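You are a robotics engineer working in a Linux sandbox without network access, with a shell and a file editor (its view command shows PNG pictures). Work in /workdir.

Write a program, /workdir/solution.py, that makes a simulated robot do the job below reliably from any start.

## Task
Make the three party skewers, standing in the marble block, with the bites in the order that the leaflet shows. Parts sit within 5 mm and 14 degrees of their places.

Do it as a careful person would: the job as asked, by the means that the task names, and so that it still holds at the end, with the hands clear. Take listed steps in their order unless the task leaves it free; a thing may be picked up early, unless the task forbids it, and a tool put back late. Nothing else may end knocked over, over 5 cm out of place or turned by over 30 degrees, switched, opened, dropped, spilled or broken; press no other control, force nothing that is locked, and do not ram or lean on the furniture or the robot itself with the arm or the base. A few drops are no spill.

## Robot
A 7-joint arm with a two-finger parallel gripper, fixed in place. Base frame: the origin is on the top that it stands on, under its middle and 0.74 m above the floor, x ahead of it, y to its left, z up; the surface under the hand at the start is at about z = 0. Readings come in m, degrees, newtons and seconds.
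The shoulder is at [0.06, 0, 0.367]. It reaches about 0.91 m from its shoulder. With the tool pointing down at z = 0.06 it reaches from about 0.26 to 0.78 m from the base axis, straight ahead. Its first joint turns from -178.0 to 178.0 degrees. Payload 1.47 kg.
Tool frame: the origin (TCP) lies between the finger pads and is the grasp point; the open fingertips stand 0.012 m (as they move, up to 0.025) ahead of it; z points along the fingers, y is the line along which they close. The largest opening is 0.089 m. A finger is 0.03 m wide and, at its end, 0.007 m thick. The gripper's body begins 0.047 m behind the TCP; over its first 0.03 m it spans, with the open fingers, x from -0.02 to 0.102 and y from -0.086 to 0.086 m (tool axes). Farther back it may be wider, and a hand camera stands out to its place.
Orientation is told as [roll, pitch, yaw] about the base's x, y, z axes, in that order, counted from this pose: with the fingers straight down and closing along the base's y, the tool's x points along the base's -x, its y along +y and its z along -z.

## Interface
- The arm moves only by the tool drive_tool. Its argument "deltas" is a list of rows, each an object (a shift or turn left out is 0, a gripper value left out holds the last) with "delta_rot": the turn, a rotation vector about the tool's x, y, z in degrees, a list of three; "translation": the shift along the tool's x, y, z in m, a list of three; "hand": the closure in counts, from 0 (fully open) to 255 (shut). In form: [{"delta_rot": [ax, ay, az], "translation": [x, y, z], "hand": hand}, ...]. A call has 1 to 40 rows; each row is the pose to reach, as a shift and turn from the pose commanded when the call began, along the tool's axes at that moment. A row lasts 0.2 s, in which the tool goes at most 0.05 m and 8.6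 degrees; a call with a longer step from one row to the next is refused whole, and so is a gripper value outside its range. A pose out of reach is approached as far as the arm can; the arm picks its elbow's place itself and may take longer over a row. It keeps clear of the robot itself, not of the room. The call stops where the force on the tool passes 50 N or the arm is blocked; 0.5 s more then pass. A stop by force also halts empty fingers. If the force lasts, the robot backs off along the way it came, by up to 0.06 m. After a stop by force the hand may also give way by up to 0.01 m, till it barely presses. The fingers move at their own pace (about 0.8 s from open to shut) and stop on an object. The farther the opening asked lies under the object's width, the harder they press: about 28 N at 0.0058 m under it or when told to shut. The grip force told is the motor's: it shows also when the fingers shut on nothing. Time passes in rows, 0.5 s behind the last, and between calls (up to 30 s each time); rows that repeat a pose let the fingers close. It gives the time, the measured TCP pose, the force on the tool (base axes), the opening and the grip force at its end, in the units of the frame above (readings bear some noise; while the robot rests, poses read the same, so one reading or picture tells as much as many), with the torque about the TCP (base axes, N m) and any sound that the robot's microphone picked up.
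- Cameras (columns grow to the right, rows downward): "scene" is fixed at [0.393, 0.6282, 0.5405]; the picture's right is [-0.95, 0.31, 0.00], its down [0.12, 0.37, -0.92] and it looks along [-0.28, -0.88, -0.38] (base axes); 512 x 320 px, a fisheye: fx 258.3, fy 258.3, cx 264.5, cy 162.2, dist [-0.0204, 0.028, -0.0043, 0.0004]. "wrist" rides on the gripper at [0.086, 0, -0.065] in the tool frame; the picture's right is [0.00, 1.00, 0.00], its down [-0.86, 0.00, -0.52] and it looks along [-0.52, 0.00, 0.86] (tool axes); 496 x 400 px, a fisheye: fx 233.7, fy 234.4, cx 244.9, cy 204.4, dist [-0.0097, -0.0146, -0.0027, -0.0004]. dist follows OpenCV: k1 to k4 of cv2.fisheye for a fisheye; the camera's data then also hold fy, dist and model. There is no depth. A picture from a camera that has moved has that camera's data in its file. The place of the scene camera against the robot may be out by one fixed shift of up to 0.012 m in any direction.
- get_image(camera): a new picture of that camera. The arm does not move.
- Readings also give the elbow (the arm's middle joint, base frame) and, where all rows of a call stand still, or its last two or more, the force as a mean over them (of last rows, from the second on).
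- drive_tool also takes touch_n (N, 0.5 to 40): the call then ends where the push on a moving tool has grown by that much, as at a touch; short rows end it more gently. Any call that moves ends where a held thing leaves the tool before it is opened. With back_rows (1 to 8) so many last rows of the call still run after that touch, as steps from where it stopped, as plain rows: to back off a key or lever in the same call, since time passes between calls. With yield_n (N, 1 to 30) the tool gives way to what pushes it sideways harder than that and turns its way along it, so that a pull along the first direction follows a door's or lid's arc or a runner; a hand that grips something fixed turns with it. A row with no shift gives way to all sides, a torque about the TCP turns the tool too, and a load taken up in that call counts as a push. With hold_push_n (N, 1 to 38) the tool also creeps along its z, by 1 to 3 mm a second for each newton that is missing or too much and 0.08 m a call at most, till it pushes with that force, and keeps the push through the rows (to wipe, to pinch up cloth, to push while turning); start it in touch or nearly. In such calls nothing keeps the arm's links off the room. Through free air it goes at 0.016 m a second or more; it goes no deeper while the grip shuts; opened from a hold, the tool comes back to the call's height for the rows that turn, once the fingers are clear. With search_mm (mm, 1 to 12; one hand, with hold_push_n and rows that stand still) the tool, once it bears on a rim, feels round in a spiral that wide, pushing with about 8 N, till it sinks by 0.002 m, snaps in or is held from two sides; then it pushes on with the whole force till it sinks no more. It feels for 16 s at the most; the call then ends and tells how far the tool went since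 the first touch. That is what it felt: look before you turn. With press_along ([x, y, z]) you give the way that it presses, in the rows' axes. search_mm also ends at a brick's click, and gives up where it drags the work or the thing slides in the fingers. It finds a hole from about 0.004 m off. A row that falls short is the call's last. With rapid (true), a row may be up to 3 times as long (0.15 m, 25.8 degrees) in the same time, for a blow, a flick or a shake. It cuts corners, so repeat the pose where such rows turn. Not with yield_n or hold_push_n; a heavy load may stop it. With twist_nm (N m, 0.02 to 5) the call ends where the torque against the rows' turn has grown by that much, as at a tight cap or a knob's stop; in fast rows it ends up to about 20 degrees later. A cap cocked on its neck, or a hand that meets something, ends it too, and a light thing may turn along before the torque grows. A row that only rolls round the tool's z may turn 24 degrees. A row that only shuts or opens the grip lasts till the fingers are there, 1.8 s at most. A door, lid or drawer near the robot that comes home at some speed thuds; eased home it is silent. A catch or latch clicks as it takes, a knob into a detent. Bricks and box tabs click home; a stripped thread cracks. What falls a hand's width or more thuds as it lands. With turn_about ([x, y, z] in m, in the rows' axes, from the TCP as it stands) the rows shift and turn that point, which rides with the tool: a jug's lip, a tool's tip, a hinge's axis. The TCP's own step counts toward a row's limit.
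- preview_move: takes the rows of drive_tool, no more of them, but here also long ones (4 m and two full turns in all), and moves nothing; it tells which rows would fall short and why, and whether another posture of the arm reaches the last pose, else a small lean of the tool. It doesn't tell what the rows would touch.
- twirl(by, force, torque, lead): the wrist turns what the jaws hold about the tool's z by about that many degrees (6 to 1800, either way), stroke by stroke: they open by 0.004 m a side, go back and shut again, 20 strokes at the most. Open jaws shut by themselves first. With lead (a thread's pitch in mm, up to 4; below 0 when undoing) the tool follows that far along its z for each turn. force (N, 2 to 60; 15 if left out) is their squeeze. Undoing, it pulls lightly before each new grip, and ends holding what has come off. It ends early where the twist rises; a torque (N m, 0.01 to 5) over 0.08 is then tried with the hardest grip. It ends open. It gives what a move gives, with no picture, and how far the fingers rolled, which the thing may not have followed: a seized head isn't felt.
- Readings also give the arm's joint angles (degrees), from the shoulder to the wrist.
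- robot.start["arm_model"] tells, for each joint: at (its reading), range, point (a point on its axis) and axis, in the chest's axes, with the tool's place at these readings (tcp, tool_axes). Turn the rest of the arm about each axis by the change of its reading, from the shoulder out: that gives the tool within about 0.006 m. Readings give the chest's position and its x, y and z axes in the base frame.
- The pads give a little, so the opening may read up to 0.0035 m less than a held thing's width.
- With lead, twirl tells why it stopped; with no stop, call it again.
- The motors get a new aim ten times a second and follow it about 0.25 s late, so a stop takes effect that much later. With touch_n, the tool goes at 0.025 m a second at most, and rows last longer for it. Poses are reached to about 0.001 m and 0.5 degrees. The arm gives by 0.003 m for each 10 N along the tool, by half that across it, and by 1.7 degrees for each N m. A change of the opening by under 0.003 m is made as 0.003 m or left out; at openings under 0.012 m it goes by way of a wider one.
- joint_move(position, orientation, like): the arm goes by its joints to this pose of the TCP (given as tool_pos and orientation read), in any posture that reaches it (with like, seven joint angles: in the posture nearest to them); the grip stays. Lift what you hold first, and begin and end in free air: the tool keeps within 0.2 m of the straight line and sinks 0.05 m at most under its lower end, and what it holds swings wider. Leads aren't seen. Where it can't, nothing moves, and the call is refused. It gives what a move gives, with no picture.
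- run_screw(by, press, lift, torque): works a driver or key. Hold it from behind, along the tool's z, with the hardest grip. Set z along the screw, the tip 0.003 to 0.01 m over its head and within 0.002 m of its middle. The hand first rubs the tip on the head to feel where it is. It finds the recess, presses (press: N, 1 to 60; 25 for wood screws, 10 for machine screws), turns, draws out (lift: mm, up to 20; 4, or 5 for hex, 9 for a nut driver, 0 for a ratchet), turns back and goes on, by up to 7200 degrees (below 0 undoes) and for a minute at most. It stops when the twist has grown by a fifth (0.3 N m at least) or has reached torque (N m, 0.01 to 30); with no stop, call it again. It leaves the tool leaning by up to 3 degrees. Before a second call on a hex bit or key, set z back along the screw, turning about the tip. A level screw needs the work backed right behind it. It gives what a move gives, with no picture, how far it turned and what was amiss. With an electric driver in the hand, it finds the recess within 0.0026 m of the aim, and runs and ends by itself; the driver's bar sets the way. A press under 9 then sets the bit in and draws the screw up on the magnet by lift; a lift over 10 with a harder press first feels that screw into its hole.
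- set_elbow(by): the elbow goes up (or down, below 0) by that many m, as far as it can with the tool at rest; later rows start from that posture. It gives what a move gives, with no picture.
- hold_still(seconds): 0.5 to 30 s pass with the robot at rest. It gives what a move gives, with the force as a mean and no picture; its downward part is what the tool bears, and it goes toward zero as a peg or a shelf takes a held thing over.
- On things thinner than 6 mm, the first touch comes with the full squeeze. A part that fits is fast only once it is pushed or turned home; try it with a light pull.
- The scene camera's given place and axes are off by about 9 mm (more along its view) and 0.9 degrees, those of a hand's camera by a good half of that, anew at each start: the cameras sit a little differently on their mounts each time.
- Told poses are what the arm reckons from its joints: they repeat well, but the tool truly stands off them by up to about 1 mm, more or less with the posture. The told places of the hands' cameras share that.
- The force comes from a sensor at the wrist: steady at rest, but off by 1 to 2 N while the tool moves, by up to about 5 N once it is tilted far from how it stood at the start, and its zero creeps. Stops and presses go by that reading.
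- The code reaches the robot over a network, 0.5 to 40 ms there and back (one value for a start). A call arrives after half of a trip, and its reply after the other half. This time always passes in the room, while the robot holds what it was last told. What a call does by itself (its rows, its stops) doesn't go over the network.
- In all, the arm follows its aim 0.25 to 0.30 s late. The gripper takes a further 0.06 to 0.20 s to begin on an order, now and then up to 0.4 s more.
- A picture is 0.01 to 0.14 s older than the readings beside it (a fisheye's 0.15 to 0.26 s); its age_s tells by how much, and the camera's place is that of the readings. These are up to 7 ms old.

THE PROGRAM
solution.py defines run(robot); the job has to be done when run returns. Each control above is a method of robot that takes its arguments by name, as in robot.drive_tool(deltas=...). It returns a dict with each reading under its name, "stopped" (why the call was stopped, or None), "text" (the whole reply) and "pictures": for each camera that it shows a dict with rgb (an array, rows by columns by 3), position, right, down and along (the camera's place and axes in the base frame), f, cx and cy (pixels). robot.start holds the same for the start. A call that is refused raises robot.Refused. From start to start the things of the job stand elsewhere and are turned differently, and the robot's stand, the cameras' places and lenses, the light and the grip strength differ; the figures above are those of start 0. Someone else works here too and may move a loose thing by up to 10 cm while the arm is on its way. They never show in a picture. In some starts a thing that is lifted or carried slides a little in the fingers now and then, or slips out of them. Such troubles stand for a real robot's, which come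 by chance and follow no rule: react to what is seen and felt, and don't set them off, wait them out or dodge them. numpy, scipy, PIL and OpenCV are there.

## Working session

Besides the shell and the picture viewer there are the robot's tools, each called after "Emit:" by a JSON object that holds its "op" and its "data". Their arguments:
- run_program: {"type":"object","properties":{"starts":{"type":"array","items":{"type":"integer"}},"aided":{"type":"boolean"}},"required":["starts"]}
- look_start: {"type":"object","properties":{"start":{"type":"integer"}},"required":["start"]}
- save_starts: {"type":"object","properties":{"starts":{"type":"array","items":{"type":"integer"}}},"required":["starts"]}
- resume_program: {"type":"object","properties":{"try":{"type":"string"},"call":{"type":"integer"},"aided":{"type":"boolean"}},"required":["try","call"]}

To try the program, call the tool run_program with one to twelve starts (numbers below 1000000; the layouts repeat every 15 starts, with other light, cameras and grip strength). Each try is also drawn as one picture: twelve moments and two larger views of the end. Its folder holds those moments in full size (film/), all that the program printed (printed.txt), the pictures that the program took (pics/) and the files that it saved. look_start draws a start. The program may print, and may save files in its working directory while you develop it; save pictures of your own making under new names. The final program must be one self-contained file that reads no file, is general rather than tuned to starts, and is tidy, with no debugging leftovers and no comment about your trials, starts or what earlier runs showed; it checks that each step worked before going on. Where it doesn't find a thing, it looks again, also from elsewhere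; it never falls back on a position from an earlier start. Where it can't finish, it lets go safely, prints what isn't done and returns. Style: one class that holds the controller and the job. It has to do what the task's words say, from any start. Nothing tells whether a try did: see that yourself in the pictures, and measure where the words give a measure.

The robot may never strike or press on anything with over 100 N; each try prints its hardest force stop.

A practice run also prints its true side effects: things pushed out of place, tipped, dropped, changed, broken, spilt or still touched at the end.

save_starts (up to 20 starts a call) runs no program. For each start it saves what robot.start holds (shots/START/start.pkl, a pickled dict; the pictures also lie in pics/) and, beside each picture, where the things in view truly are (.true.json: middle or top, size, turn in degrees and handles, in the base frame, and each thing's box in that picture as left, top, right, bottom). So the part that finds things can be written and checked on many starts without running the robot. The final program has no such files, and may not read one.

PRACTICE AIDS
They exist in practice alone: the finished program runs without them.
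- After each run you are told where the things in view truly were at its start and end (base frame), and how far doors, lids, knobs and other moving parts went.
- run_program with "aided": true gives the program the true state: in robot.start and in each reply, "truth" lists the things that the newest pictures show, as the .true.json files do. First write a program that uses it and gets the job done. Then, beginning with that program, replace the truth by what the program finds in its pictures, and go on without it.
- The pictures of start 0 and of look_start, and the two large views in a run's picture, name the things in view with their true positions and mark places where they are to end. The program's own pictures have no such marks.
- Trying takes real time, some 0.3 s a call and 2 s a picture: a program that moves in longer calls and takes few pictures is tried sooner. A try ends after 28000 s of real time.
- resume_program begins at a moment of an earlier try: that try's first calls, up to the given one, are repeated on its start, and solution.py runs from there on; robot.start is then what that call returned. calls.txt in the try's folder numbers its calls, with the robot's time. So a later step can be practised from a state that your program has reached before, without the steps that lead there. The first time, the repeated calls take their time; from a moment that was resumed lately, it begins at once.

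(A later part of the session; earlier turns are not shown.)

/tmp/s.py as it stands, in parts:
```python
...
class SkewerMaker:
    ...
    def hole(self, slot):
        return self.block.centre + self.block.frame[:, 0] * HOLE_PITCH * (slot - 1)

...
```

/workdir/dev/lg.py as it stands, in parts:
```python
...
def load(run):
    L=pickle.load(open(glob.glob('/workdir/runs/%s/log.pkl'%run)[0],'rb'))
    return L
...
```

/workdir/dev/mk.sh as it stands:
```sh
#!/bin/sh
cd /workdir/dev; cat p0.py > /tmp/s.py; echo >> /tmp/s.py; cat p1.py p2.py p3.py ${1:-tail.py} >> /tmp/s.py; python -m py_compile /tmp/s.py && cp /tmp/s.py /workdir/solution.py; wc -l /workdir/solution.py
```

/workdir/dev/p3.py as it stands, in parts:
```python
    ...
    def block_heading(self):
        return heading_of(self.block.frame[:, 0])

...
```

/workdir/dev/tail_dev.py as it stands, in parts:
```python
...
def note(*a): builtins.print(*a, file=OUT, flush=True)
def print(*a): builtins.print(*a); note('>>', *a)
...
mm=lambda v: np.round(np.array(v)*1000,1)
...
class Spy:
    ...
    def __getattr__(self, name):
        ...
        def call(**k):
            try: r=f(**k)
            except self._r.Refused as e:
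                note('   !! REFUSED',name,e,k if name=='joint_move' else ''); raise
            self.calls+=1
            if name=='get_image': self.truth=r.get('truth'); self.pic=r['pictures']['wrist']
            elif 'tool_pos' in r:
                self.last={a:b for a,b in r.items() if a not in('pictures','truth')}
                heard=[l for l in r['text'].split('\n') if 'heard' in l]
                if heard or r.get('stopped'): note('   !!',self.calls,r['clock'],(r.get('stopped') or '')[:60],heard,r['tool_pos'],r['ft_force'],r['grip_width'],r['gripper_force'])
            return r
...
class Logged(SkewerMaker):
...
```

Emit:
{"op": "run_program", "data": {"starts": [312,313,314,1515,2716,3917,5118,6319,7520,8721,9922,11123]}}

```text
start 312: the program ran to its end; ended at 641 s after 452 calls; force stops 0; side effects: none; picture: runs/033_start312/film.png
truly, at the start (base frame, m): marble block middle [0.279, -0.334, 0.016], turned -102.0 degrees; party pick middle [0.401, -0.035, 0.074], turned -90.0 degrees; cucumber chunk middle [0.231, -0.095, 0.012], turned -90.0 degrees; mozzarella pearl middle [0.243, -0.626, 0.015], turned -85.0 degrees; pierced tomato middle [0.249, -0.691, 0.016], turned -85.0 degrees; queen olive middle [0.237, -0.56, 0.015], turned -85.0 degrees; party pick middle [0.401, -0.095, 0.074], turned -90.0 degrees; salami chunk middle [0.231, -0.161, 0.012], turned -90.0 degrees; cheddar cube middle [0.231, -0.029, 0.014], turned -90.0 degrees; cucumber chunk middle [0.316, -0.161, 0.012], turned -90.0 degrees; pierced tomato middle [0.327, -0.552, 0.016], turned -85.0 degrees; party pick middle [0.401, -0.155, 0.074], turned -90.0 degrees; cheddar cube middle [0.316, -0.095, 0.014], turned -90.0 degrees; salami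 chunk middle [0.316, -0.029, 0.012], turned -90.0 degrees; mozzarella pearl middle [0.338, -0.684, 0.015], turned -85.0 degrees; queen olive middle [0.333, -0.618, 0.015], turned -85.0 degrees
truly, at the end (base frame, m): marble block middle [0.279, -0.334, 0.016], turned -102.0 degrees; party pick middle [0.264, -0.402, 0.078], turned 169.0 degrees; cucumber chunk middle [0.279, -0.334, 0.092], turned -73.0 degrees; mozzarella pearl middle [0.294, -0.266, 0.075], turned 172.0 degrees; pierced tomato middle [0.279, -0.334, 0.112], turned 173.0 degrees; queen olive middle [0.294, -0.266, 0.12], turned 172.0 degrees; party pick middle [0.279, -0.334, 0.078], turned -159.0 degrees; salami chunk middle [0.279, -0.334, 0.056], turned 4.0 degrees; cheddar cube middle [0.28, -0.335, 0.074], turned -102.0 degrees; cucumber chunk middle [0.294, -0.265, 0.056], turned -133.0 degrees; pierced tomato middle [0.294, -0.265, 0.098], turned -157.0 degrees; cheddar cube middle [0.264, -0.403, 0.058], turned -12.0 degrees; salami chunk middle [0.264, -0.402, 0.076], turned -27.0 degrees; mozzarella pearl middle [0.265, -0.402, 0.095], turned 173.0 degrees; queen olive middle [0.264, -0.402, 0.117], turned -125.0 degrees; pick tray middle [0.301, -0.095, 0.009], turned -90.0 degrees
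Skewer 1: cucumber, mozzarella, tomato, olive
Skewer 2: salami, cheddar, cucumber, tomato
Skewer 3: cheddar, salami, mozzarella, olive

start 313: the program ran to its end; ended at 660 s after 458 calls; force stops 0; side effects: none; picture: runs/033_start313/film.png
truly, at the start (base frame, m): marble block middle [0.251, 0.359, 0.016], turned -87.0 degrees; party pick middle [0.375, 0.683, 0.074], turned -88.0 degrees; cucumber chunk middle [0.207, 0.617, 0.012], turned -88.0 degrees; mozzarella pearl middle [0.241, 0.082, 0.015], turned -81.0 degrees; pierced tomato middle [0.251, 0.017, 0.016], turned -81.0 degrees; queen olive middle [0.23, 0.147, 0.015], turned -81.0 degrees; party pick middle [0.377, 0.623, 0.074], turned -88.0 degrees; salami chunk middle [0.21, 0.551, 0.012], turned -88.0 degrees; cucumber chunk middle [0.295, 0.554, 0.012], turned -88.0 degrees; pierced tomato middle [0.319, 0.161, 0.016], turned -81.0 degrees; party pick middle [0.379, 0.563, 0.074], turned -88.0 degrees; cheddar cube middle [0.292, 0.62, 0.014], turned -88.0 degrees; salami chunk middle [0.29, 0.686, 0.012], turned -88.0 degrees; mozzarella pearl middle [0.34, 0.031, 0.015], turned -81.0 degrees; queen olive middle [0.329, 0.096, 0.015], turned -81.0 degrees; party skewers leaflet middle [0.557, 0.34, 0.133], turned -86.0 degrees
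truly, at the end (base frame, m): marble block middle [0.251, 0.359, 0.016], turned -87.0 degrees; cucumber chunk middle [0.251, 0.358, 0.092], turned -68.0 degrees; mozzarella pearl middle [0.247, 0.428, 0.075], turned -140.0 degrees; pierced tomato middle [0.25, 0.359, 0.112], turned -19.0 degrees; queen olive middle [0.247, 0.429, 0.12], turned 160.0 degrees; party pick middle [0.251, 0.359, 0.078], turned -176.0 degrees; salami chunk middle [0.252, 0.359, 0.056], turned 19.0 degrees; cheddar cube middle [0.252, 0.359, 0.074], turned 2.0 degrees; cucumber chunk middle [0.246, 0.429, 0.056], turned 29.0 degrees; pierced tomato middle [0.247, 0.429, 0.098], turned -152.0 degrees; cheddar cube middle [0.254, 0.289, 0.058], turned 3.0 degrees; salami chunk middle [0.254, 0.289, 0.076], turned -10.0 degrees; mozzarella pearl middle [0.254, 0.289, 0.095], turned -20.0 degrees; queen olive middle [0.254, 0.288, 0.117], turned -30.0 degrees; pick tray middle [0.277, 0.619, 0.009], turned -88.0 degrees; bite tray middle [0.285, 0.089, 0.006], turned -81.0 degrees
Setback: the cucumber is not where it was
Skewer 1: cucumber, mozzarella, tomato, olive
Skewer 2: salami, cheddar, cucumber, tomato
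Skewer 3: cheddar, salami, mozzarella, olive

start 314: the program ran to its end; ended at 696 s after 501 calls; force stops 0; side effects: none; picture: runs/033_start314/film.png
truly, at the start (base frame, m): marble block middle [0.46, -0.087, 0.016], turned -59.0 degrees; party pick middle [0.323, 0.221, 0.074], turned -48.0 degrees; cucumber chunk middle [0.238, 0.062, 0.012], turned -48.0 degrees; mozzarella pearl middle [0.629, -0.293, 0.015], turned -52.0 degrees; pierced tomato middle [0.67, -0.345, 0.016], turned -52.0 degrees; queen olive middle [0.589, -0.241, 0.015], turned -52.0 degrees; party pick middle [0.364, 0.176, 0.074], turned -48.0 degrees; salami chunk middle [0.283, 0.013, 0.012], turned -48.0 degrees; cheddar cube middle [0.194, 0.11, 0.014], turned -48.0 degrees; cucumber chunk middle [0.345, 0.07, 0.012], turned -48.0 degrees; pierced tomato middle [0.66, -0.186, 0.016], turned -52.0 degrees; party pick middle [0.404, 0.132, 0.074], turned -48.0 degrees; cheddar cube middle [0.301, 0.119, 0.014], turned -48.0 degrees; salami chunk middle [0.256, 0.168, 0.012], turned -48.0 degrees; mozzarella pearl middle [0.741, -0.29, 0.015], turned -52.0 degrees; queen olive middle [0.701, -0.238, 0.015], turned -52.0 degrees
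truly, at the end (base frame, m): marble block middle [0.46, -0.087, 0.016], turned -59.0 degrees; party pick middle [0.496, -0.148, 0.078], turned -76.0 degrees; cucumber chunk middle [0.46, -0.086, 0.092], turned -36.0 degrees; mozzarella pearl middle [0.424, -0.027, 0.075], turned -112.0 degrees; pierced tomato middle [0.46, -0.087, 0.112], turned -142.0 degrees; queen olive middle [0.424, -0.026, 0.12], turned -112.0 degrees; party pick middle [0.46, -0.087, 0.078], turned -114.0 degrees; salami chunk middle [0.46, -0.087, 0.056], turned -108.0 degrees; cheddar cube middle [0.459, -0.088, 0.074], turned -60.0 degrees; cucumber chunk middle [0.424, -0.027, 0.056], turned -93.0 degrees; pierced tomato middle [0.424, -0.026, 0.098], turned -127.0 degrees; cheddar cube middle [0.496, -0.147, 0.058], turned -150.0 degrees; salami chunk middle [0.496, -0.148, 0.076], turned -136.0 degrees; mozzarella pearl middle [0.496, -0.147, 0.095], turned -141.0 degrees; queen olive middle [0.495, -0.148, 0.117], turned -96.0 degrees; pick tray middle [0.29, 0.109, 0.009], turned -48.0 degrees
Setback: the salami is not where it was
Setback: the cheddar is not seen to be in
Skewer 1: cucumber, mozzarella, tomato, olive
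Skewer 2: salami, cheddar, cucumber, tomato
Skewer 3: cheddar, salami, mozzarella, olive

start 1515: the program ran to its end; ended at 674 s after 476 calls; force stops 0; side effects: none; picture: runs/033_start1515/film.png
truly, at the start (base frame, m): marble block middle [0.284, 0.358, 0.016], turned -101.0 degrees; party pick middle [0.389, 0.677, 0.074], turned -88.0 degrees; cucumber chunk middle [0.221, 0.612, 0.012], turned -88.0 degrees; mozzarella pearl middle [0.25, 0.082, 0.015], turned -89.0 degrees; pierced tomato middle [0.251, 0.016, 0.016], turned -89.0 degrees; queen olive middle [0.249, 0.148, 0.015], turned -89.0 degrees; party pick middle [0.391, 0.617, 0.074], turned -88.0 degrees; salami chunk middle [0.223, 0.546, 0.012], turned -88.0 degrees; cheddar cube middle [0.219, 0.677, 0.014], turned -88.0 degrees; cucumber chunk middle [0.308, 0.548, 0.012], turned -88.0 degrees; pierced tomato middle [0.339, 0.149, 0.016], turned -89.0 degrees; party pick middle [0.393, 0.557, 0.074], turned -88.0 degrees; cheddar cube middle [0.306, 0.614, 0.014], turned -88.0 degrees; salami chunk middle [0.304, 0.68, 0.012], turned -88.0 degrees; mozzarella pearl middle [0.341, 0.017, 0.015], turned -89.0 degrees; queen olive middle [0.34, 0.083, 0.015], turned -89.0 degrees
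truly, at the end (base frame, m): marble block middle [0.284, 0.358, 0.016], turned -101.0 degrees; party pick middle [0.271, 0.289, 0.078], turned -8.0 degrees; cucumber chunk middle [0.283, 0.357, 0.092], turned -83.0 degrees; mozzarella pearl middle [0.297, 0.427, 0.075], turned -159.0 degrees; pierced tomato middle [0.283, 0.357, 0.112], turned -26.0 degrees; queen olive middle [0.297, 0.426, 0.12], turned -145.0 degrees; party pick middle [0.284, 0.358, 0.078], turned -176.0 degrees; salami chunk middle [0.285, 0.357, 0.056], turned 12.0 degrees; cheddar cube middle [0.283, 0.357, 0.074], turned -11.0 degrees; cucumber chunk middle [0.297, 0.427, 0.056], turned -19.0 degrees; pierced tomato middle [0.296, 0.426, 0.098], turned -174.0 degrees; cheddar cube middle [0.271, 0.289, 0.058], turned -11.0 degrees; salami chunk middle [0.271, 0.289, 0.076], turned -24.0 degrees; mozzarella pearl middle [0.27, 0.289, 0.095], turned -44.0 degrees; queen olive middle [0.271, 0.288, 0.117], turned -50.0 degrees; pick tray middle [0.291, 0.613, 0.009], turned -88.0 degrees
Setback: the salami is not in the fingers
Skewer 1: cucumber, mozzarella, tomato, olive
Skewer 2: salami, cheddar, cucumber, tomato
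Skewer 3: cheddar, salami, mozzarella, olive

start 2716: the program ran to its end; ended at 735 s after 493 calls; force stops 0; side effects: none; picture: runs/033_start2716/film.png
truly, at the start (base frame, m): marble block middle [0.276, -0.136, 0.016], turned -106.0 degrees; party pick middle [0.369, 0.192, 0.074], turned -85.0 degrees; cucumber chunk middle [0.204, 0.119, 0.012], turned -85.0 degrees; mozzarella pearl middle [0.237, -0.424, 0.015], turned -93.0 degrees; pierced tomato middle [0.234, -0.49, 0.016], turned -93.0 degrees; queen olive middle [0.241, -0.358, 0.015], turned -93.0 degrees; party pick middle [0.374, 0.132, 0.074], turned -85.0 degrees; salami chunk middle [0.21, 0.053, 0.012], turned -85.0 degrees; cheddar cube middle [0.199, 0.184, 0.014], turned -85.0 degrees; cucumber chunk middle [0.294, 0.06, 0.012], turned -85.0 degrees; pierced tomato middle [0.331, -0.363, 0.016], turned -93.0 degrees; party pick middle [0.378, 0.072, 0.074], turned -85.0 degrees; cheddar cube middle [0.289, 0.125, 0.014], turned -85.0 degrees; salami chunk middle [0.284, 0.191, 0.012], turned -85.0 degrees; mozzarella pearl middle [0.323, -0.495, 0.015], turned -93.0 degrees; queen olive middle [0.327, -0.429, 0.015], turned -93.0 degrees
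truly, at the end (base frame, m): marble block middle [0.276, -0.136, 0.016], turned -106.0 degrees; party pick middle [0.257, -0.203, 0.078], turned -154.0 degrees; cucumber chunk middle [0.276, -0.135, 0.092], turned -129.0 degrees; mozzarella pearl middle [0.295, -0.069, 0.075], turned -69.0 degrees; pierced tomato middle [0.277, -0.136, 0.112], turned -20.0 degrees; queen olive middle [0.296, -0.069, 0.12], turned 79.0 degrees; party pick middle [0.276, -0.136, 0.078], turned -159.0 degrees; salami chunk middle [0.277, -0.136, 0.056], turned -174.0 degrees; cheddar cube middle [0.276, -0.136, 0.074], turned -106.0 degrees; cucumber chunk middle [0.296, -0.068, 0.056], turned -176.0 degrees; pierced tomato middle [0.296, -0.069, 0.098], turned -112.0 degrees; cheddar cube middle [0.257, -0.203, 0.058], turned -106.0 degrees; salami chunk middle [0.258, -0.203, 0.076], turned -98.0 degrees; mozzarella pearl middle [0.258, -0.203, 0.095], turned -131.0 degrees; queen olive middle [0.257, -0.203, 0.117], turned -94.0 degrees; party skewers leaflet middle [0.57, -0.147, 0.133], turned -92.0 degrees
Setback: the salami is not in the fingers
Skewer 1: cucumber, mozzarella, tomato, olive
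Skewer 2: salami, cheddar, cucumber, tomato
Skewer 3: cheddar, salami, mozzarella, olive

start 3917: the program ran to its end; ended at 643 s after 449 calls; force stops 0; side effects: none; picture: runs/033_start3917/film.png
truly, at the start (base frame, m): marble block middle [0.415, -0.055, 0.016], turned -35.0 degrees; party pick middle [0.308, 0.259, 0.074], turned -45.0 degrees; cucumber chunk middle [0.231, 0.096, 0.012], turned -45.0 degrees; mozzarella pearl middle [0.598, -0.26, 0.015], turned -41.0 degrees; pierced tomato middle [0.648, -0.304, 0.016], turned -41.0 degrees; queen olive middle [0.549, -0.216, 0.015], turned -41.0 degrees; party pick middle [0.351, 0.216, 0.074], turned -45.0 degrees; salami chunk middle [0.277, 0.049, 0.012], turned -45.0 degrees; cheddar cube middle [0.184, 0.143, 0.014], turned -45.0 degrees; cucumber chunk middle [0.337, 0.11, 0.012], turned -45.0 degrees; pierced tomato middle [0.609, -0.149, 0.016], turned -41.0 degrees; party pick middle [0.393, 0.174, 0.074], turned -45.0 degrees; cheddar cube middle [0.291, 0.156, 0.014], turned -45.0 degrees; salami chunk middle [0.244, 0.203, 0.012], turned -45.0 degrees; mozzarella pearl middle [0.707, -0.236, 0.015], turned -41.0 degrees; queen olive middle [0.658, -0.192, 0.015], turned -41.0 degrees
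truly, at the end (base frame, m): marble block middle [0.415, -0.055, 0.016], turned -35.0 degrees; party pick middle [0.473, -0.096, 0.078], turned -49.0 degrees; cucumber chunk middle [0.415, -0.055, 0.092], turned -35.0 degrees; mozzarella pearl middle [0.359, -0.015, 0.075], turned -125.0 degrees; pierced tomato middle [0.415, -0.056, 0.112], turned -141.0 degrees; queen olive middle [0.358, -0.015, 0.12], turned -140.0 degrees; party pick middle [0.415, -0.055, 0.078], turned -91.0 degrees; salami chunk middle [0.415, -0.055, 0.056], turned -6.0 degrees; cheddar cube middle [0.414, -0.056, 0.074], turned -34.0 degrees; cucumber chunk middle [0.358, -0.015, 0.056], turned 71.0 degrees; pierced tomato middle [0.358, -0.015, 0.098], turned -87.0 degrees; cheddar cube middle [0.474, -0.096, 0.058], turned 55.0 degrees; salami chunk middle [0.473, -0.095, 0.076], turned -122.0 degrees; mozzarella pearl middle [0.473, -0.096, 0.095], turned -83.0 degrees; queen olive middle [0.472, -0.095, 0.117], turned -57.0 degrees; bite tray middle [0.628, -0.226, 0.006], turned -41.0 degrees
Skewer 1: cucumber, mozzarella, tomato, olive
Skewer 2: salami, cheddar, cucumber, tomato
Skewer 3: cheddar, salami, mozzarella, olive

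start 5118: the program ran to its end; ended at 755 s after 542 calls; force stops 0; side effects: none; picture: runs/033_start5118/film.png
truly, at the start (base frame, m): marble block middle [0.439, 0.076, 0.016], turned -141.0 degrees; party pick middle [0.74, 0.205, 0.074], turned -145.0 degrees; cucumber chunk middle [0.594, 0.31, 0.012], turned -145.0 degrees; mozzarella pearl middle [0.249, -0.095, 0.015], turned -134.0 degrees; pierced tomato middle [0.202, -0.142, 0.016], turned -134.0 degrees; queen olive middle [0.295, -0.047, 0.015], turned -134.0 degrees; party pick middle [0.69, 0.17, 0.074], turned -145.0 degrees; salami chunk middle [0.539, 0.273, 0.012], turned -145.0 degrees; cheddar cube middle [0.648, 0.348, 0.014], turned -145.0 degrees; cucumber chunk middle [0.588, 0.203, 0.012], turned -145.0 degrees; pierced tomato middle [0.359, -0.11, 0.016], turned -134.0 degrees; party pick middle [0.641, 0.136, 0.074], turned -145.0 degrees; cheddar cube middle [0.642, 0.24, 0.014], turned -145.0 degrees; salami chunk middle [0.696, 0.278, 0.012], turned -145.0 degrees; mozzarella pearl middle [0.267, -0.205, 0.015], turned -134.0 degrees; queen olive middle [0.313, -0.158, 0.015], turned -134.0 degrees
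truly, at the end (base frame, m): marble block middle [0.44, 0.076, 0.016], turned -141.0 degrees; cucumber chunk middle [0.44, 0.077, 0.092], turned -133.0 degrees; mozzarella pearl middle [0.493, 0.121, 0.075], turned -29.0 degrees; pierced tomato middle [0.44, 0.076, 0.112], turned -87.0 degrees; queen olive middle [0.493, 0.122, 0.12], turned 175.0 degrees; party pick middle [0.44, 0.077, 0.078], turned -50.0 degrees; salami chunk middle [0.44, 0.076, 0.056], turned -46.0 degrees; cheddar cube middle [0.44, 0.076, 0.074], turned -51.0 degrees; cucumber chunk middle [0.494, 0.122, 0.056], turned -11.0 degrees; pierced tomato middle [0.494, 0.121, 0.098], turned 147.0 degrees; cheddar cube middle [0.386, 0.031, 0.058], turned -51.0 degrees; salami chunk middle [0.386, 0.032, 0.076], turned -61.0 degrees; mozzarella pearl middle [0.386, 0.032, 0.095], turned -81.0 degrees; queen olive middle [0.386, 0.032, 0.117], turned -76.0 degrees; pick tray middle [0.634, 0.252, 0.009], turned -145.0 degrees; bite tray middle [0.281, -0.126, 0.006], turned -134.0 degrees
Setback: the pick is not in the fingers
Setback: the pick is not in the fingers
Setback: the mozzarella is not in the fingers
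Skewer 1: cucumber, mozzarella, tomato, olive
Skewer 2: salami, cheddar, cucumber, tomato
Skewer 3: cheddar, salami, mozzarella, olive

start 6319: the program ran to its end; ended at 1008 s after 698 calls; force stops 0; side effects: none; picture: runs/033_start6319/film.png
truly, at the start (base frame, m): marble block middle [0.452, -0.052, 0.016], turned -73.0 degrees; party pick middle [0.296, 0.246, 0.074], turned -40.0 degrees; cucumber chunk middle [0.232, 0.077, 0.012], turned -40.0 degrees; mozzarella pearl middle [0.606, -0.273, 0.015], turned -40.0 degrees; pierced tomato middle [0.656, -0.316, 0.016], turned -40.0 degrees; queen olive middle [0.555, -0.231, 0.015], turned -40.0 degrees; party pick middle [0.342, 0.207, 0.074], turned -40.0 degrees; salami chunk middle [0.283, 0.035, 0.012], turned -40.0 degrees; cheddar cube middle [0.182, 0.12, 0.014], turned -40.0 degrees; cucumber chunk middle [0.337, 0.1, 0.012], turned -40.0 degrees; pierced tomato middle [0.614, -0.162, 0.016], turned -40.0 degrees; party pick middle [0.388, 0.169, 0.074], turned -40.0 degrees; cheddar cube middle [0.287, 0.142, 0.014], turned -40.0 degrees; salami chunk middle [0.236, 0.185, 0.012], turned -40.0 degrees; mozzarella pearl middle [0.714, -0.247, 0.015], turned -40.0 degrees; queen olive middle [0.664, -0.205, 0.015], turned -40.0 degrees
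truly, at the end (base frame, m): marble block middle [0.452, -0.052, 0.016], turned -73.0 degrees; party pick middle [0.473, -0.119, 0.078], turned 64.0 degrees; cucumber chunk middle [0.453, -0.052, 0.092], turned -51.0 degrees; mozzarella pearl middle [0.432, 0.015, 0.075], turned -149.0 degrees; pierced tomato middle [0.452, -0.052, 0.112], turned 6.0 degrees; queen olive middle [0.432, 0.015, 0.12], turned -149.0 degrees; party pick middle [0.452, -0.052, 0.078], turned -128.0 degrees; salami chunk middle [0.452, -0.052, 0.056], turned 22.0 degrees; cheddar cube middle [0.452, -0.052, 0.074], turned 17.0 degrees; cucumber chunk middle [0.431, 0.015, 0.056], turned -6.0 degrees; pierced tomato middle [0.432, 0.015, 0.098], turned -111.0 degrees; cheddar cube middle [0.473, -0.119, 0.058], turned 107.0 degrees; salami chunk middle [0.472, -0.118, 0.076], turned -9.0 degrees; mozzarella pearl middle [0.472, -0.119, 0.095], turned 20.0 degrees; queen olive middle [0.473, -0.119, 0.117], turned -88.0 degrees; party skewers leaflet middle [0.653, 0.141, 0.133], turned -43.0 degrees
Setback: the pick does not go in
Setback: the pick does not go in
Setback: the cheddar is not in the fingers
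Skewer 1: cucumber, mozzarella, tomato, olive
Skewer 2: salami, cheddar, cucumber, tomato
Skewer 3: cheddar, salami, mozzarella, olive

start 7520: the program ran to its end; ended at 660 s after 469 calls; force stops 0; side effects: none; picture: runs/033_start7520/film.png
truly, at the start (base frame, m): marble block middle [0.471, -0.07, 0.016], turned -44.0 degrees; party pick middle [0.317, 0.216, 0.074], turned -41.0 degrees; cucumber chunk middle [0.249, 0.049, 0.012], turned -41.0 degrees; mozzarella pearl middle [0.636, -0.289, 0.015], turned -42.0 degrees; pierced tomato middle [0.685, -0.333, 0.016], turned -42.0 degrees; queen olive middle [0.587, -0.245, 0.015], turned -42.0 degrees; party pick middle [0.362, 0.177, 0.074], turned -41.0 degrees; salami chunk middle [0.298, 0.006, 0.012], turned -41.0 degrees; cheddar cube middle [0.2, 0.093, 0.014], turned -41.0 degrees; cucumber chunk middle [0.355, 0.069, 0.012], turned -41.0 degrees; pierced tomato middle [0.648, -0.178, 0.016], turned -42.0 degrees; party pick middle [0.407, 0.137, 0.074], turned -41.0 degrees; cheddar cube middle [0.305, 0.113, 0.014], turned -41.0 degrees; salami chunk middle [0.256, 0.157, 0.012], turned -41.0 degrees; mozzarella pearl middle [0.746, -0.266, 0.015], turned -42.0 degrees; queen olive middle [0.697, -0.222, 0.015], turned -42.0 degrees
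truly, at the end (base frame, m): marble block middle [0.471, -0.07, 0.016], turned -44.0 degrees; party pick middle [0.521, -0.118, 0.078], turned -132.0 degrees; cucumber chunk middle [0.47, -0.069, 0.092], turned -12.0 degrees; mozzarella pearl middle [0.419, -0.021, 0.075], turned -134.0 degrees; pierced tomato middle [0.471, -0.07, 0.112], turned -130.0 degrees; queen olive middle [0.42, -0.022, 0.12], turned -150.0 degrees; party pick middle [0.471, -0.07, 0.078], turned -115.0 degrees; salami chunk middle [0.471, -0.07, 0.056], turned 50.0 degrees; cheddar cube middle [0.471, -0.07, 0.074], turned 46.0 degrees; cucumber chunk middle [0.419, -0.021, 0.056], turned -70.0 degrees; pierced tomato middle [0.419, -0.022, 0.098], turned -96.0 degrees; cheddar cube middle [0.522, -0.118, 0.058], turned 46.0 degrees; salami chunk middle [0.522, -0.117, 0.076], turned 25.0 degrees; mozzarella pearl middle [0.521, -0.118, 0.095], turned -144.0 degrees; queen olive middle [0.521, -0.118, 0.117], turned -66.0 degrees; pick tray middle [0.295, 0.102, 0.009], turned -41.0 degrees
Setback: the salami is not where it was
Skewer 1: cucumber, mozzarella, tomato, olive
Skewer 2: salami, cheddar, cucumber, tomato
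Skewer 3: cheddar, salami, mozzarella, olive

start 8721: the program ran to its end; ended at 644 s after 466 calls; force stops 0; side effects: none; picture: runs/033_start8721/film.png
truly, at the start (base frame, m): marble block middle [0.456, 0.28, 0.016], turned -7.0 degrees; party pick middle [0.142, 0.394, 0.074], turned 2.0 degrees; cucumber chunk middle [0.206, 0.225, 0.012], turned 2.0 degrees; mozzarella pearl middle [0.701, 0.24, 0.015], turned -3.0 degrees; pierced tomato middle [0.767, 0.237, 0.016], turned -3.0 degrees; queen olive middle [0.635, 0.244, 0.015], turned -3.0 degrees; party pick middle [0.201, 0.395, 0.074], turned 2.0 degrees; salami chunk middle [0.272, 0.227, 0.012], turned 2.0 degrees; cheddar cube middle [0.14, 0.224, 0.014], turned 2.0 degrees; cucumber chunk middle [0.27, 0.312, 0.012], turned 2.0 degrees; pierced tomato middle [0.64, 0.334, 0.016], turned -3.0 degrees; party pick middle [0.261, 0.397, 0.074], turned 2.0 degrees; cheddar cube middle [0.204, 0.31, 0.014], turned 2.0 degrees; salami chunk middle [0.138, 0.309, 0.012], turned 2.0 degrees; mozzarella pearl middle [0.772, 0.327, 0.015], turned -3.0 degrees; queen olive middle [0.706, 0.33, 0.015], turned -3.0 degrees
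truly, at the end (base frame, m): marble block middle [0.456, 0.28, 0.016], turned -7.0 degrees; party pick middle [0.525, 0.272, 0.078], turned -27.0 degrees; cucumber chunk middle [0.456, 0.28, 0.092], turned -22.0 degrees; mozzarella pearl middle [0.387, 0.289, 0.075], turned -56.0 degrees; pierced tomato middle [0.457, 0.28, 0.112], turned -100.0 degrees; queen olive middle [0.387, 0.288, 0.12], turned -39.0 degrees; party pick middle [0.456, 0.28, 0.078], turned -63.0 degrees; salami chunk middle [0.456, 0.279, 0.056], turned 85.0 degrees; cheddar cube middle [0.457, 0.28, 0.074], turned -7.0 degrees; cucumber chunk middle [0.387, 0.288, 0.056], turned -59.0 degrees; pierced tomato middle [0.387, 0.289, 0.098], turned -69.0 degrees; cheddar cube middle [0.525, 0.272, 0.058], turned 81.0 degrees; salami chunk middle [0.526, 0.272, 0.076], turned -96.0 degrees; mozzarella pearl middle [0.526, 0.272, 0.095], turned -117.0 degrees; queen olive middle [0.526, 0.272, 0.117], turned -73.0 degrees; bite tray middle [0.703, 0.285, 0.006], turned -3.0 degrees
Skewer 1: cucumber, mozzarella, tomato, olive
Skewer 2: salami, cheddar, cucumber, tomato
Skewer 3: cheddar, salami, mozzarella, olive

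start 9922: the program ran to its end; ended at 615 s after 449 calls; force stops 0; side effects: none; picture: runs/033_start9922/film.png
truly, at the start (base frame, m): marble block middle [0.422, -0.053, 0.016], turned -43.0 degrees; party pick middle [0.295, 0.265, 0.074], turned -43.0 degrees; cucumber chunk middle [0.222, 0.1, 0.012], turned -43.0 degrees; mozzarella pearl middle [0.609, -0.247, 0.015], turned -45.0 degrees; pierced tomato middle [0.655, -0.293, 0.016], turned -45.0 degrees; queen olive middle [0.562, -0.2, 0.015], turned -45.0 degrees; party pick middle [0.338, 0.224, 0.074], turned -43.0 degrees; salami chunk middle [0.27, 0.055, 0.012], turned -43.0 degrees; cheddar cube middle [0.174, 0.146, 0.014], turned -43.0 degrees; cucumber chunk middle [0.328, 0.117, 0.012], turned -43.0 degrees; pierced tomato middle [0.626, -0.136, 0.016], turned -45.0 degrees; party pick middle [0.382, 0.183, 0.074], turned -43.0 degrees; cheddar cube middle [0.28, 0.162, 0.014], turned -43.0 degrees; salami chunk middle [0.232, 0.207, 0.012], turned -43.0 degrees; mozzarella pearl middle [0.719, -0.23, 0.015], turned -45.0 degrees; queen olive middle [0.672, -0.183, 0.015], turned -45.0 degrees
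truly, at the end (base frame, m): marble block middle [0.422, -0.053, 0.016], turned -43.0 degrees; party pick middle [0.473, -0.102, 0.078], turned -97.0 degrees; cucumber chunk middle [0.421, -0.054, 0.092], turned -20.0 degrees; mozzarella pearl middle [0.371, -0.005, 0.075], turned -135.0 degrees; pierced tomato middle [0.422, -0.053, 0.112], turned -133.0 degrees; queen olive middle [0.37, -0.005, 0.12], turned -145.0 degrees; party pick middle [0.422, -0.053, 0.078], turned -100.0 degrees; salami chunk middle [0.422, -0.053, 0.056], turned 3.0 degrees; cheddar cube middle [0.422, -0.054, 0.074], turned -43.0 degrees; cucumber chunk middle [0.371, -0.005, 0.056], turned 47.0 degrees; pierced tomato middle [0.371, -0.005, 0.098], turned -101.0 degrees; cheddar cube middle [0.473, -0.102, 0.058], turned -43.0 degrees; salami chunk middle [0.473, -0.101, 0.076], turned -129.0 degrees; mozzarella pearl middle [0.473, -0.101, 0.095], turned -148.0 degrees; queen olive middle [0.473, -0.102, 0.117], turned -70.0 degrees; bite tray middle [0.641, -0.215, 0.006], turned -45.0 degrees
Skewer 1: cucumber, mozzarella, tomato, olive
Skewer 2: salami, cheddar, cucumber, tomato
Skewer 3: cheddar, salami, mozzarella, olive

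start 11123: the program ran to its end; ended at 701 s after 459 calls; force stops 0; side effects: none; picture: runs/033_start11123/film.png
truly, at the start (base frame, m): marble block middle [0.286, 0.146, 0.016], turned -114.0 degrees; party pick middle [0.362, 0.495, 0.074], turned -84.0 degrees; cucumber chunk middle [0.2, 0.416, 0.012], turned -84.0 degrees; mozzarella pearl middle [0.241, -0.127, 0.015], turned -85.0 degrees; pierced tomato middle [0.247, -0.193, 0.016], turned -85.0 degrees; queen olive middle [0.235, -0.061, 0.015], turned -85.0 degrees; party pick middle [0.368, 0.435, 0.074], turned -84.0 degrees; salami chunk middle [0.207, 0.351, 0.012], turned -84.0 degrees; cheddar cube middle [0.192, 0.482, 0.014], turned -84.0 degrees; cucumber chunk middle [0.291, 0.36, 0.012], turned -84.0 degrees; pierced tomato middle [0.325, -0.053, 0.016], turned -85.0 degrees; party pick middle [0.375, 0.376, 0.074], turned -84.0 degrees; cheddar cube middle [0.284, 0.426, 0.014], turned -84.0 degrees; salami chunk middle [0.277, 0.492, 0.012], turned -84.0 degrees; mozzarella pearl middle [0.336, -0.185, 0.015], turned -85.0 degrees; queen olive middle [0.331, -0.119, 0.015], turned -85.0 degrees
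truly, at the end (base frame, m): marble block middle [0.229, 0.166, 0.016], turned -112.0 degrees; party pick middle [0.203, 0.1, 0.078], turned -74.0 degrees; cucumber chunk middle [0.229, 0.165, 0.092], turned -105.0 degrees; mozzarella pearl middle [0.254, 0.23, 0.075], turned -17.0 degrees; pierced tomato middle [0.229, 0.165, 0.112], turned 2.0 degrees; queen olive middle [0.254, 0.23, 0.12], turned -45.0 degrees; party pick middle [0.229, 0.165, 0.078], turned -76.0 degrees; salami chunk middle [0.229, 0.165, 0.056], turned 149.0 degrees; cheddar cube middle [0.229, 0.165, 0.074], turned -112.0 degrees; cucumber chunk middle [0.254, 0.23, 0.056], turned -46.0 degrees; pierced tomato middle [0.254, 0.231, 0.098], turned -15.0 degrees; party pick middle [0.255, 0.231, 0.078], turned -58.0 degrees; cheddar cube middle [0.204, 0.101, 0.058], turned -112.0 degrees; salami chunk middle [0.203, 0.1, 0.076], turned 149.0 degrees; mozzarella pearl middle [0.203, 0.1, 0.095], turned 1.0 degrees; queen olive middle [0.203, 0.1, 0.117], turned -15.0 degrees
Setback: the views of the block disagree
Skewer 1: cucumber, mozzarella, tomato, olive
Skewer 2: salami, cheddar, cucumber, tomato
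Skewer 3: cheddar, salami, mozzarella, olive
```

```bash
cd /workdir/runs && cat > /workdir/dev/pm.py <<'E'
import glob,json,cv2,sys,numpy as np
run,a,b=sys.argv[1],int(sys.argv[2]),int(sys.argv[3]); cols=int(sys.argv[4]) if len(sys.argv)>4 else 4
F=sorted(glob.glob('/workdir/runs/%s/pics/*wrist.png'%run))[a:b]; ims=[]; w=1488//cols; h=w*400//496
for k,f in enumerate(F,a):
    im=cv2.resize(cv2.imread(f),(w,h)); j=json.load(open(f[:-4]+'.json'))
    cv2.putText(im,'%d #%s z=%.3f'%(k,f.split('/')[-1][:3],j['position'][2]),(4,16),0,0.5,(0,255,255),1); ims.append(im)
while len(ims)%cols: ims.append(ims[0]*0)
cv2.imwrite('/tmp/pm.png',np.vstack([np.hstack(ims[i:i+cols]) for i in range(0,len(ims),cols)]))
E
ls 033_start6319/pics/*wrist.png | sed 's/.*\///;s/_wrist.png//' | head -60 | tr '\n' ' '; python /workdir/dev/pm.py 033_start6319 14 44 6
```

```text
000 002 008 012 015 019 022 027 031 036 041 044 048 052 058 062 069 074 081 086 091 094 101 106 113 118 122 126 133 182 185 188 192 198 204 211 214 218 221 224 227 232 236 248 295 298 302 305 308 313 320 323 327 330 333 336 341 345 351 359 
```

View /tmp/pm.png

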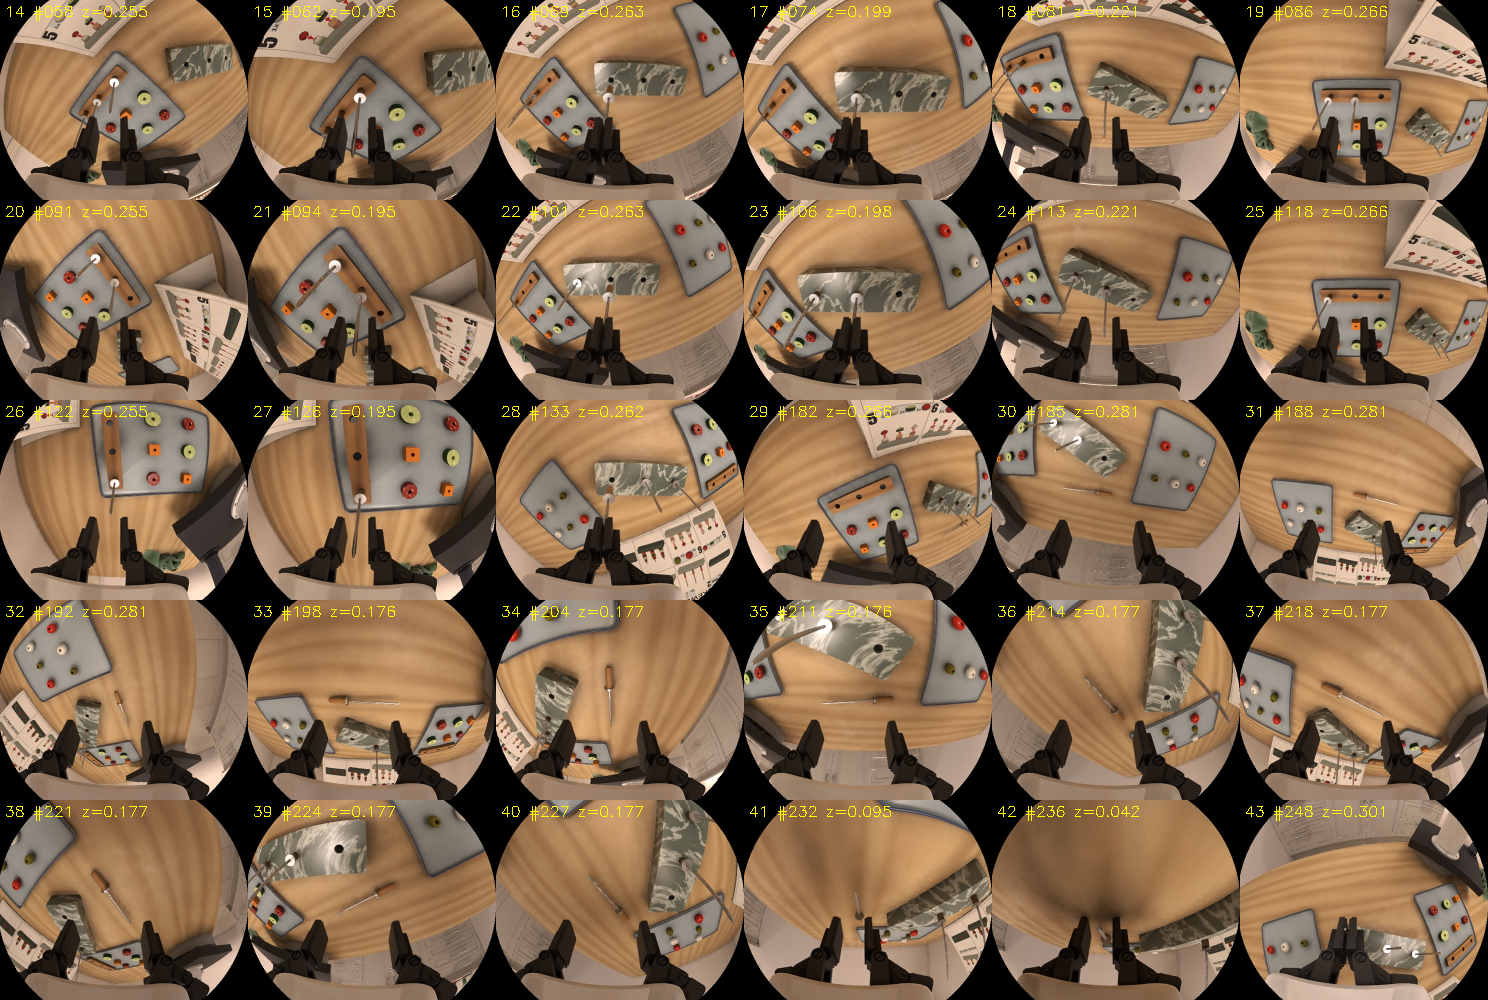

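```bash
cd /workdir/runs && grep get_image 033_start6319/calls.txt | sed -n '26,29p;43,44p'; awk '$1>=108 && $1<=128' 033_start6319/calls.txt | tr '\n' ';'; python - <<'E'
import cv2,numpy as np
ims=[cv2.resize(cv2.imread('/workdir/runs/033_start6319/pics/%s_wrist.png'%n)[110:330,150:340],None,fx=2.5,fy=2.5,interpolation=cv2.INTER_CUBIC) for n in ('101','133','248')]
cv2.imwrite('/tmp/z.png',np.hstack(ims))
E
```

```text
102 131.8 s get_image
105 136.2 s get_image
111 143.3 s get_image
154 199.3 s get_image
212 296.9 s get_image
256 354.9 s get_image
108 140.9 s joint_move;109 142.3 s joint_move;110 143.3 s hold_still;111 143.3 s get_image;112 145.6 s drive_tool;113 146.9 s drive_tool;114 147.8 s drive_tool;115 148.8 s drive_tool;116 150.1 s drive_tool;117 151.1 s drive_tool;118 152.1 s drive_tool;119 153.4 s drive_tool;120 154.3 s drive_tool;121 155.3 s drive_tool;122 156.7 s drive_tool;123 157.6 s drive_tool;124 158.6 s drive_tool;125 159.9 s drive_tool;126 160.9 s drive_tool;127 161.9 s drive_tool;128 163.2 s drive_tool;
```

View /tmp/z.png

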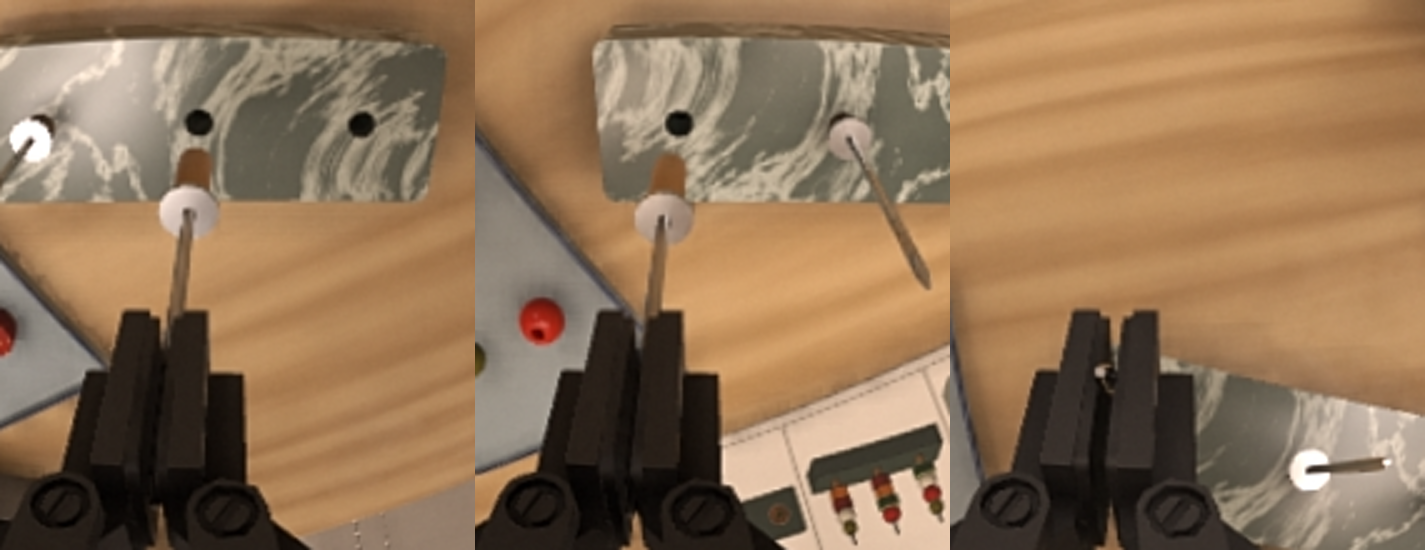

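```bash
cd /workdir && cat > solution.py <<'E'
import numpy as np
def run(robot):
    s=robot.start; print(s['text'][:200].replace('\n',' | '), s['stopped'])
    r=robot.get_image(camera='wrist')
    for t in r['truth']:
        if t['name'] in('party pick','marble block'): print({k:v for k,v in t.items() if k not in('box',)})
E
```

```text
(no output)
```

Emit:
{"op": "resume_program", "data": {"try": "033_start6319", "call": 113, "aided": true}}

```text
start 6319: the program ran to its end; ended at 147 s after 1 calls; force stops 0; side effects: pick0 is still touched; picture: runs/034_start6319/film.png
truly, at the start (base frame, m): marble block middle [0.452, -0.052, 0.016], turned -73.0 degrees; party pick middle [0.296, 0.246, 0.074], turned -40.0 degrees; cucumber chunk middle [0.232, 0.077, 0.012], turned -40.0 degrees; mozzarella pearl middle [0.606, -0.273, 0.015], turned -40.0 degrees; pierced tomato middle [0.656, -0.316, 0.016], turned -40.0 degrees; queen olive middle [0.555, -0.231, 0.015], turned -40.0 degrees; party pick middle [0.342, 0.207, 0.074], turned -40.0 degrees; salami chunk middle [0.283, 0.035, 0.012], turned -40.0 degrees; cheddar cube middle [0.182, 0.12, 0.014], turned -40.0 degrees; cucumber chunk middle [0.337, 0.1, 0.012], turned -40.0 degrees; pierced tomato middle [0.614, -0.162, 0.016], turned -40.0 degrees; party pick middle [0.388, 0.169, 0.074], turned -40.0 degrees; cheddar cube middle [0.287, 0.142, 0.014], turned -40.0 degrees; salami chunk middle [0.236, 0.185, 0.012], turned -40.0 degrees; mozzarella pearl middle [0.714, -0.247, 0.015], turned -40.0 degrees; queen olive middle [0.664, -0.205, 0.015], turned -40.0 degrees
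truly, at the end (base frame, m): marble block middle [0.452, -0.052, 0.016], turned -73.0 degrees; party pick middle [0.474, -0.12, 0.102], turned -160.0 degrees; cucumber chunk middle [0.232, 0.077, 0.012], turned -40.0 degrees; mozzarella pearl middle [0.606, -0.273, 0.015], turned -40.0 degrees; pierced tomato middle [0.656, -0.316, 0.016], turned -40.0 degrees; queen olive middle [0.555, -0.231, 0.015], turned -40.0 degrees; party pick middle [0.452, -0.052, 0.078], turned -128.0 degrees; salami chunk middle [0.282, 0.035, 0.012], turned -40.0 degrees; cheddar cube middle [0.182, 0.12, 0.014], turned -40.0 degrees; cucumber chunk middle [0.337, 0.1, 0.012], turned -40.0 degrees; pierced tomato middle [0.614, -0.162, 0.016], turned -40.0 degrees; party pick middle [0.432, 0.015, 0.078], turned -20.0 degrees; cheddar cube middle [0.287, 0.142, 0.014], turned -40.0 degrees; salami chunk middle [0.236, 0.185, 0.012], turned -40.0 degrees; mozzarella pearl middle [0.714, -0.247, 0.015], turned -40.0 degrees; queen olive middle [0.664, -0.205, 0.015], turned -40.0 degrees
clock: 146.9 | tool_pos: [0.4739, -0.1206, 0.1583] | orientation: [0.0, -0.2, 16.9] | ft_force: [0.2, 0.0, 0.0] | wrist_torque: [0.0, 0.03, 0.0] | grip_width: 0.0039 | gripper_force: 25.3 | joint angles: [-16.9, 9. stopped in row 4: the force on the tool changed by as much as was asked; the commanded pose now lies on the row's line, as far along as the tool got
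{'name': 'marble block', 'centre': [0.452, -0.052, 0.016], 'size': [0.21, 0.075, 0.032], 'yaw': -73.0, 'tilt': 0, 'foot_top_z': [0.0, 0.032]}
{'name': 'party pick', 'centre': [0.474, -0.12, 0.102], 'size': [0.018, 0.018, 0.14], 'yaw': -160.0, 'tilt': 0, 'foot_top_z': [0.032, 0.172]}
{'name': 'party pick', 'centre': [0.452, -0.052, 0.078], 'size': [0.018, 0.018, 0.14], 'yaw': -128.0, 'tilt': 0, 'foot_top_z': [0.008, 0.148]}
{'name': 'party pick', 'centre': [0.432, 0.015, 0.078], 'size': [0.018, 0.018, 0.14], 'yaw': -20.0, 'tilt': 0, 'foot_top_z': [0.008, 0.148]}
```

```bash
cd /workdir/dev && sed -e "s/if heard or r.get('stopped'): note('   !!',self.calls,r\['clock'\],(r.get('stopped') or '')\[:60\]/if heard or r.get('stopped'): note('   !!',self.calls,r['clock'],(r.get('stopped') or '')[:52],r['orientation'],r['wrist_torque']/" tail_dev.py > /tmp/t.py && cat >> /tmp/t.py <<'E'
_pl=Logged.place
def place(self,slot):
    note('  hole',self.hole(slot),'block',self.block.centre,round(self.block_heading(),2),'grip',mm(self.held.grip)); return _pl(self,slot)
Logged.place=place
E
cp /tmp/t.py tail_dev.py; ./mk.sh tail_dev.py
```

```text
1652 /workdir/solution.py
```

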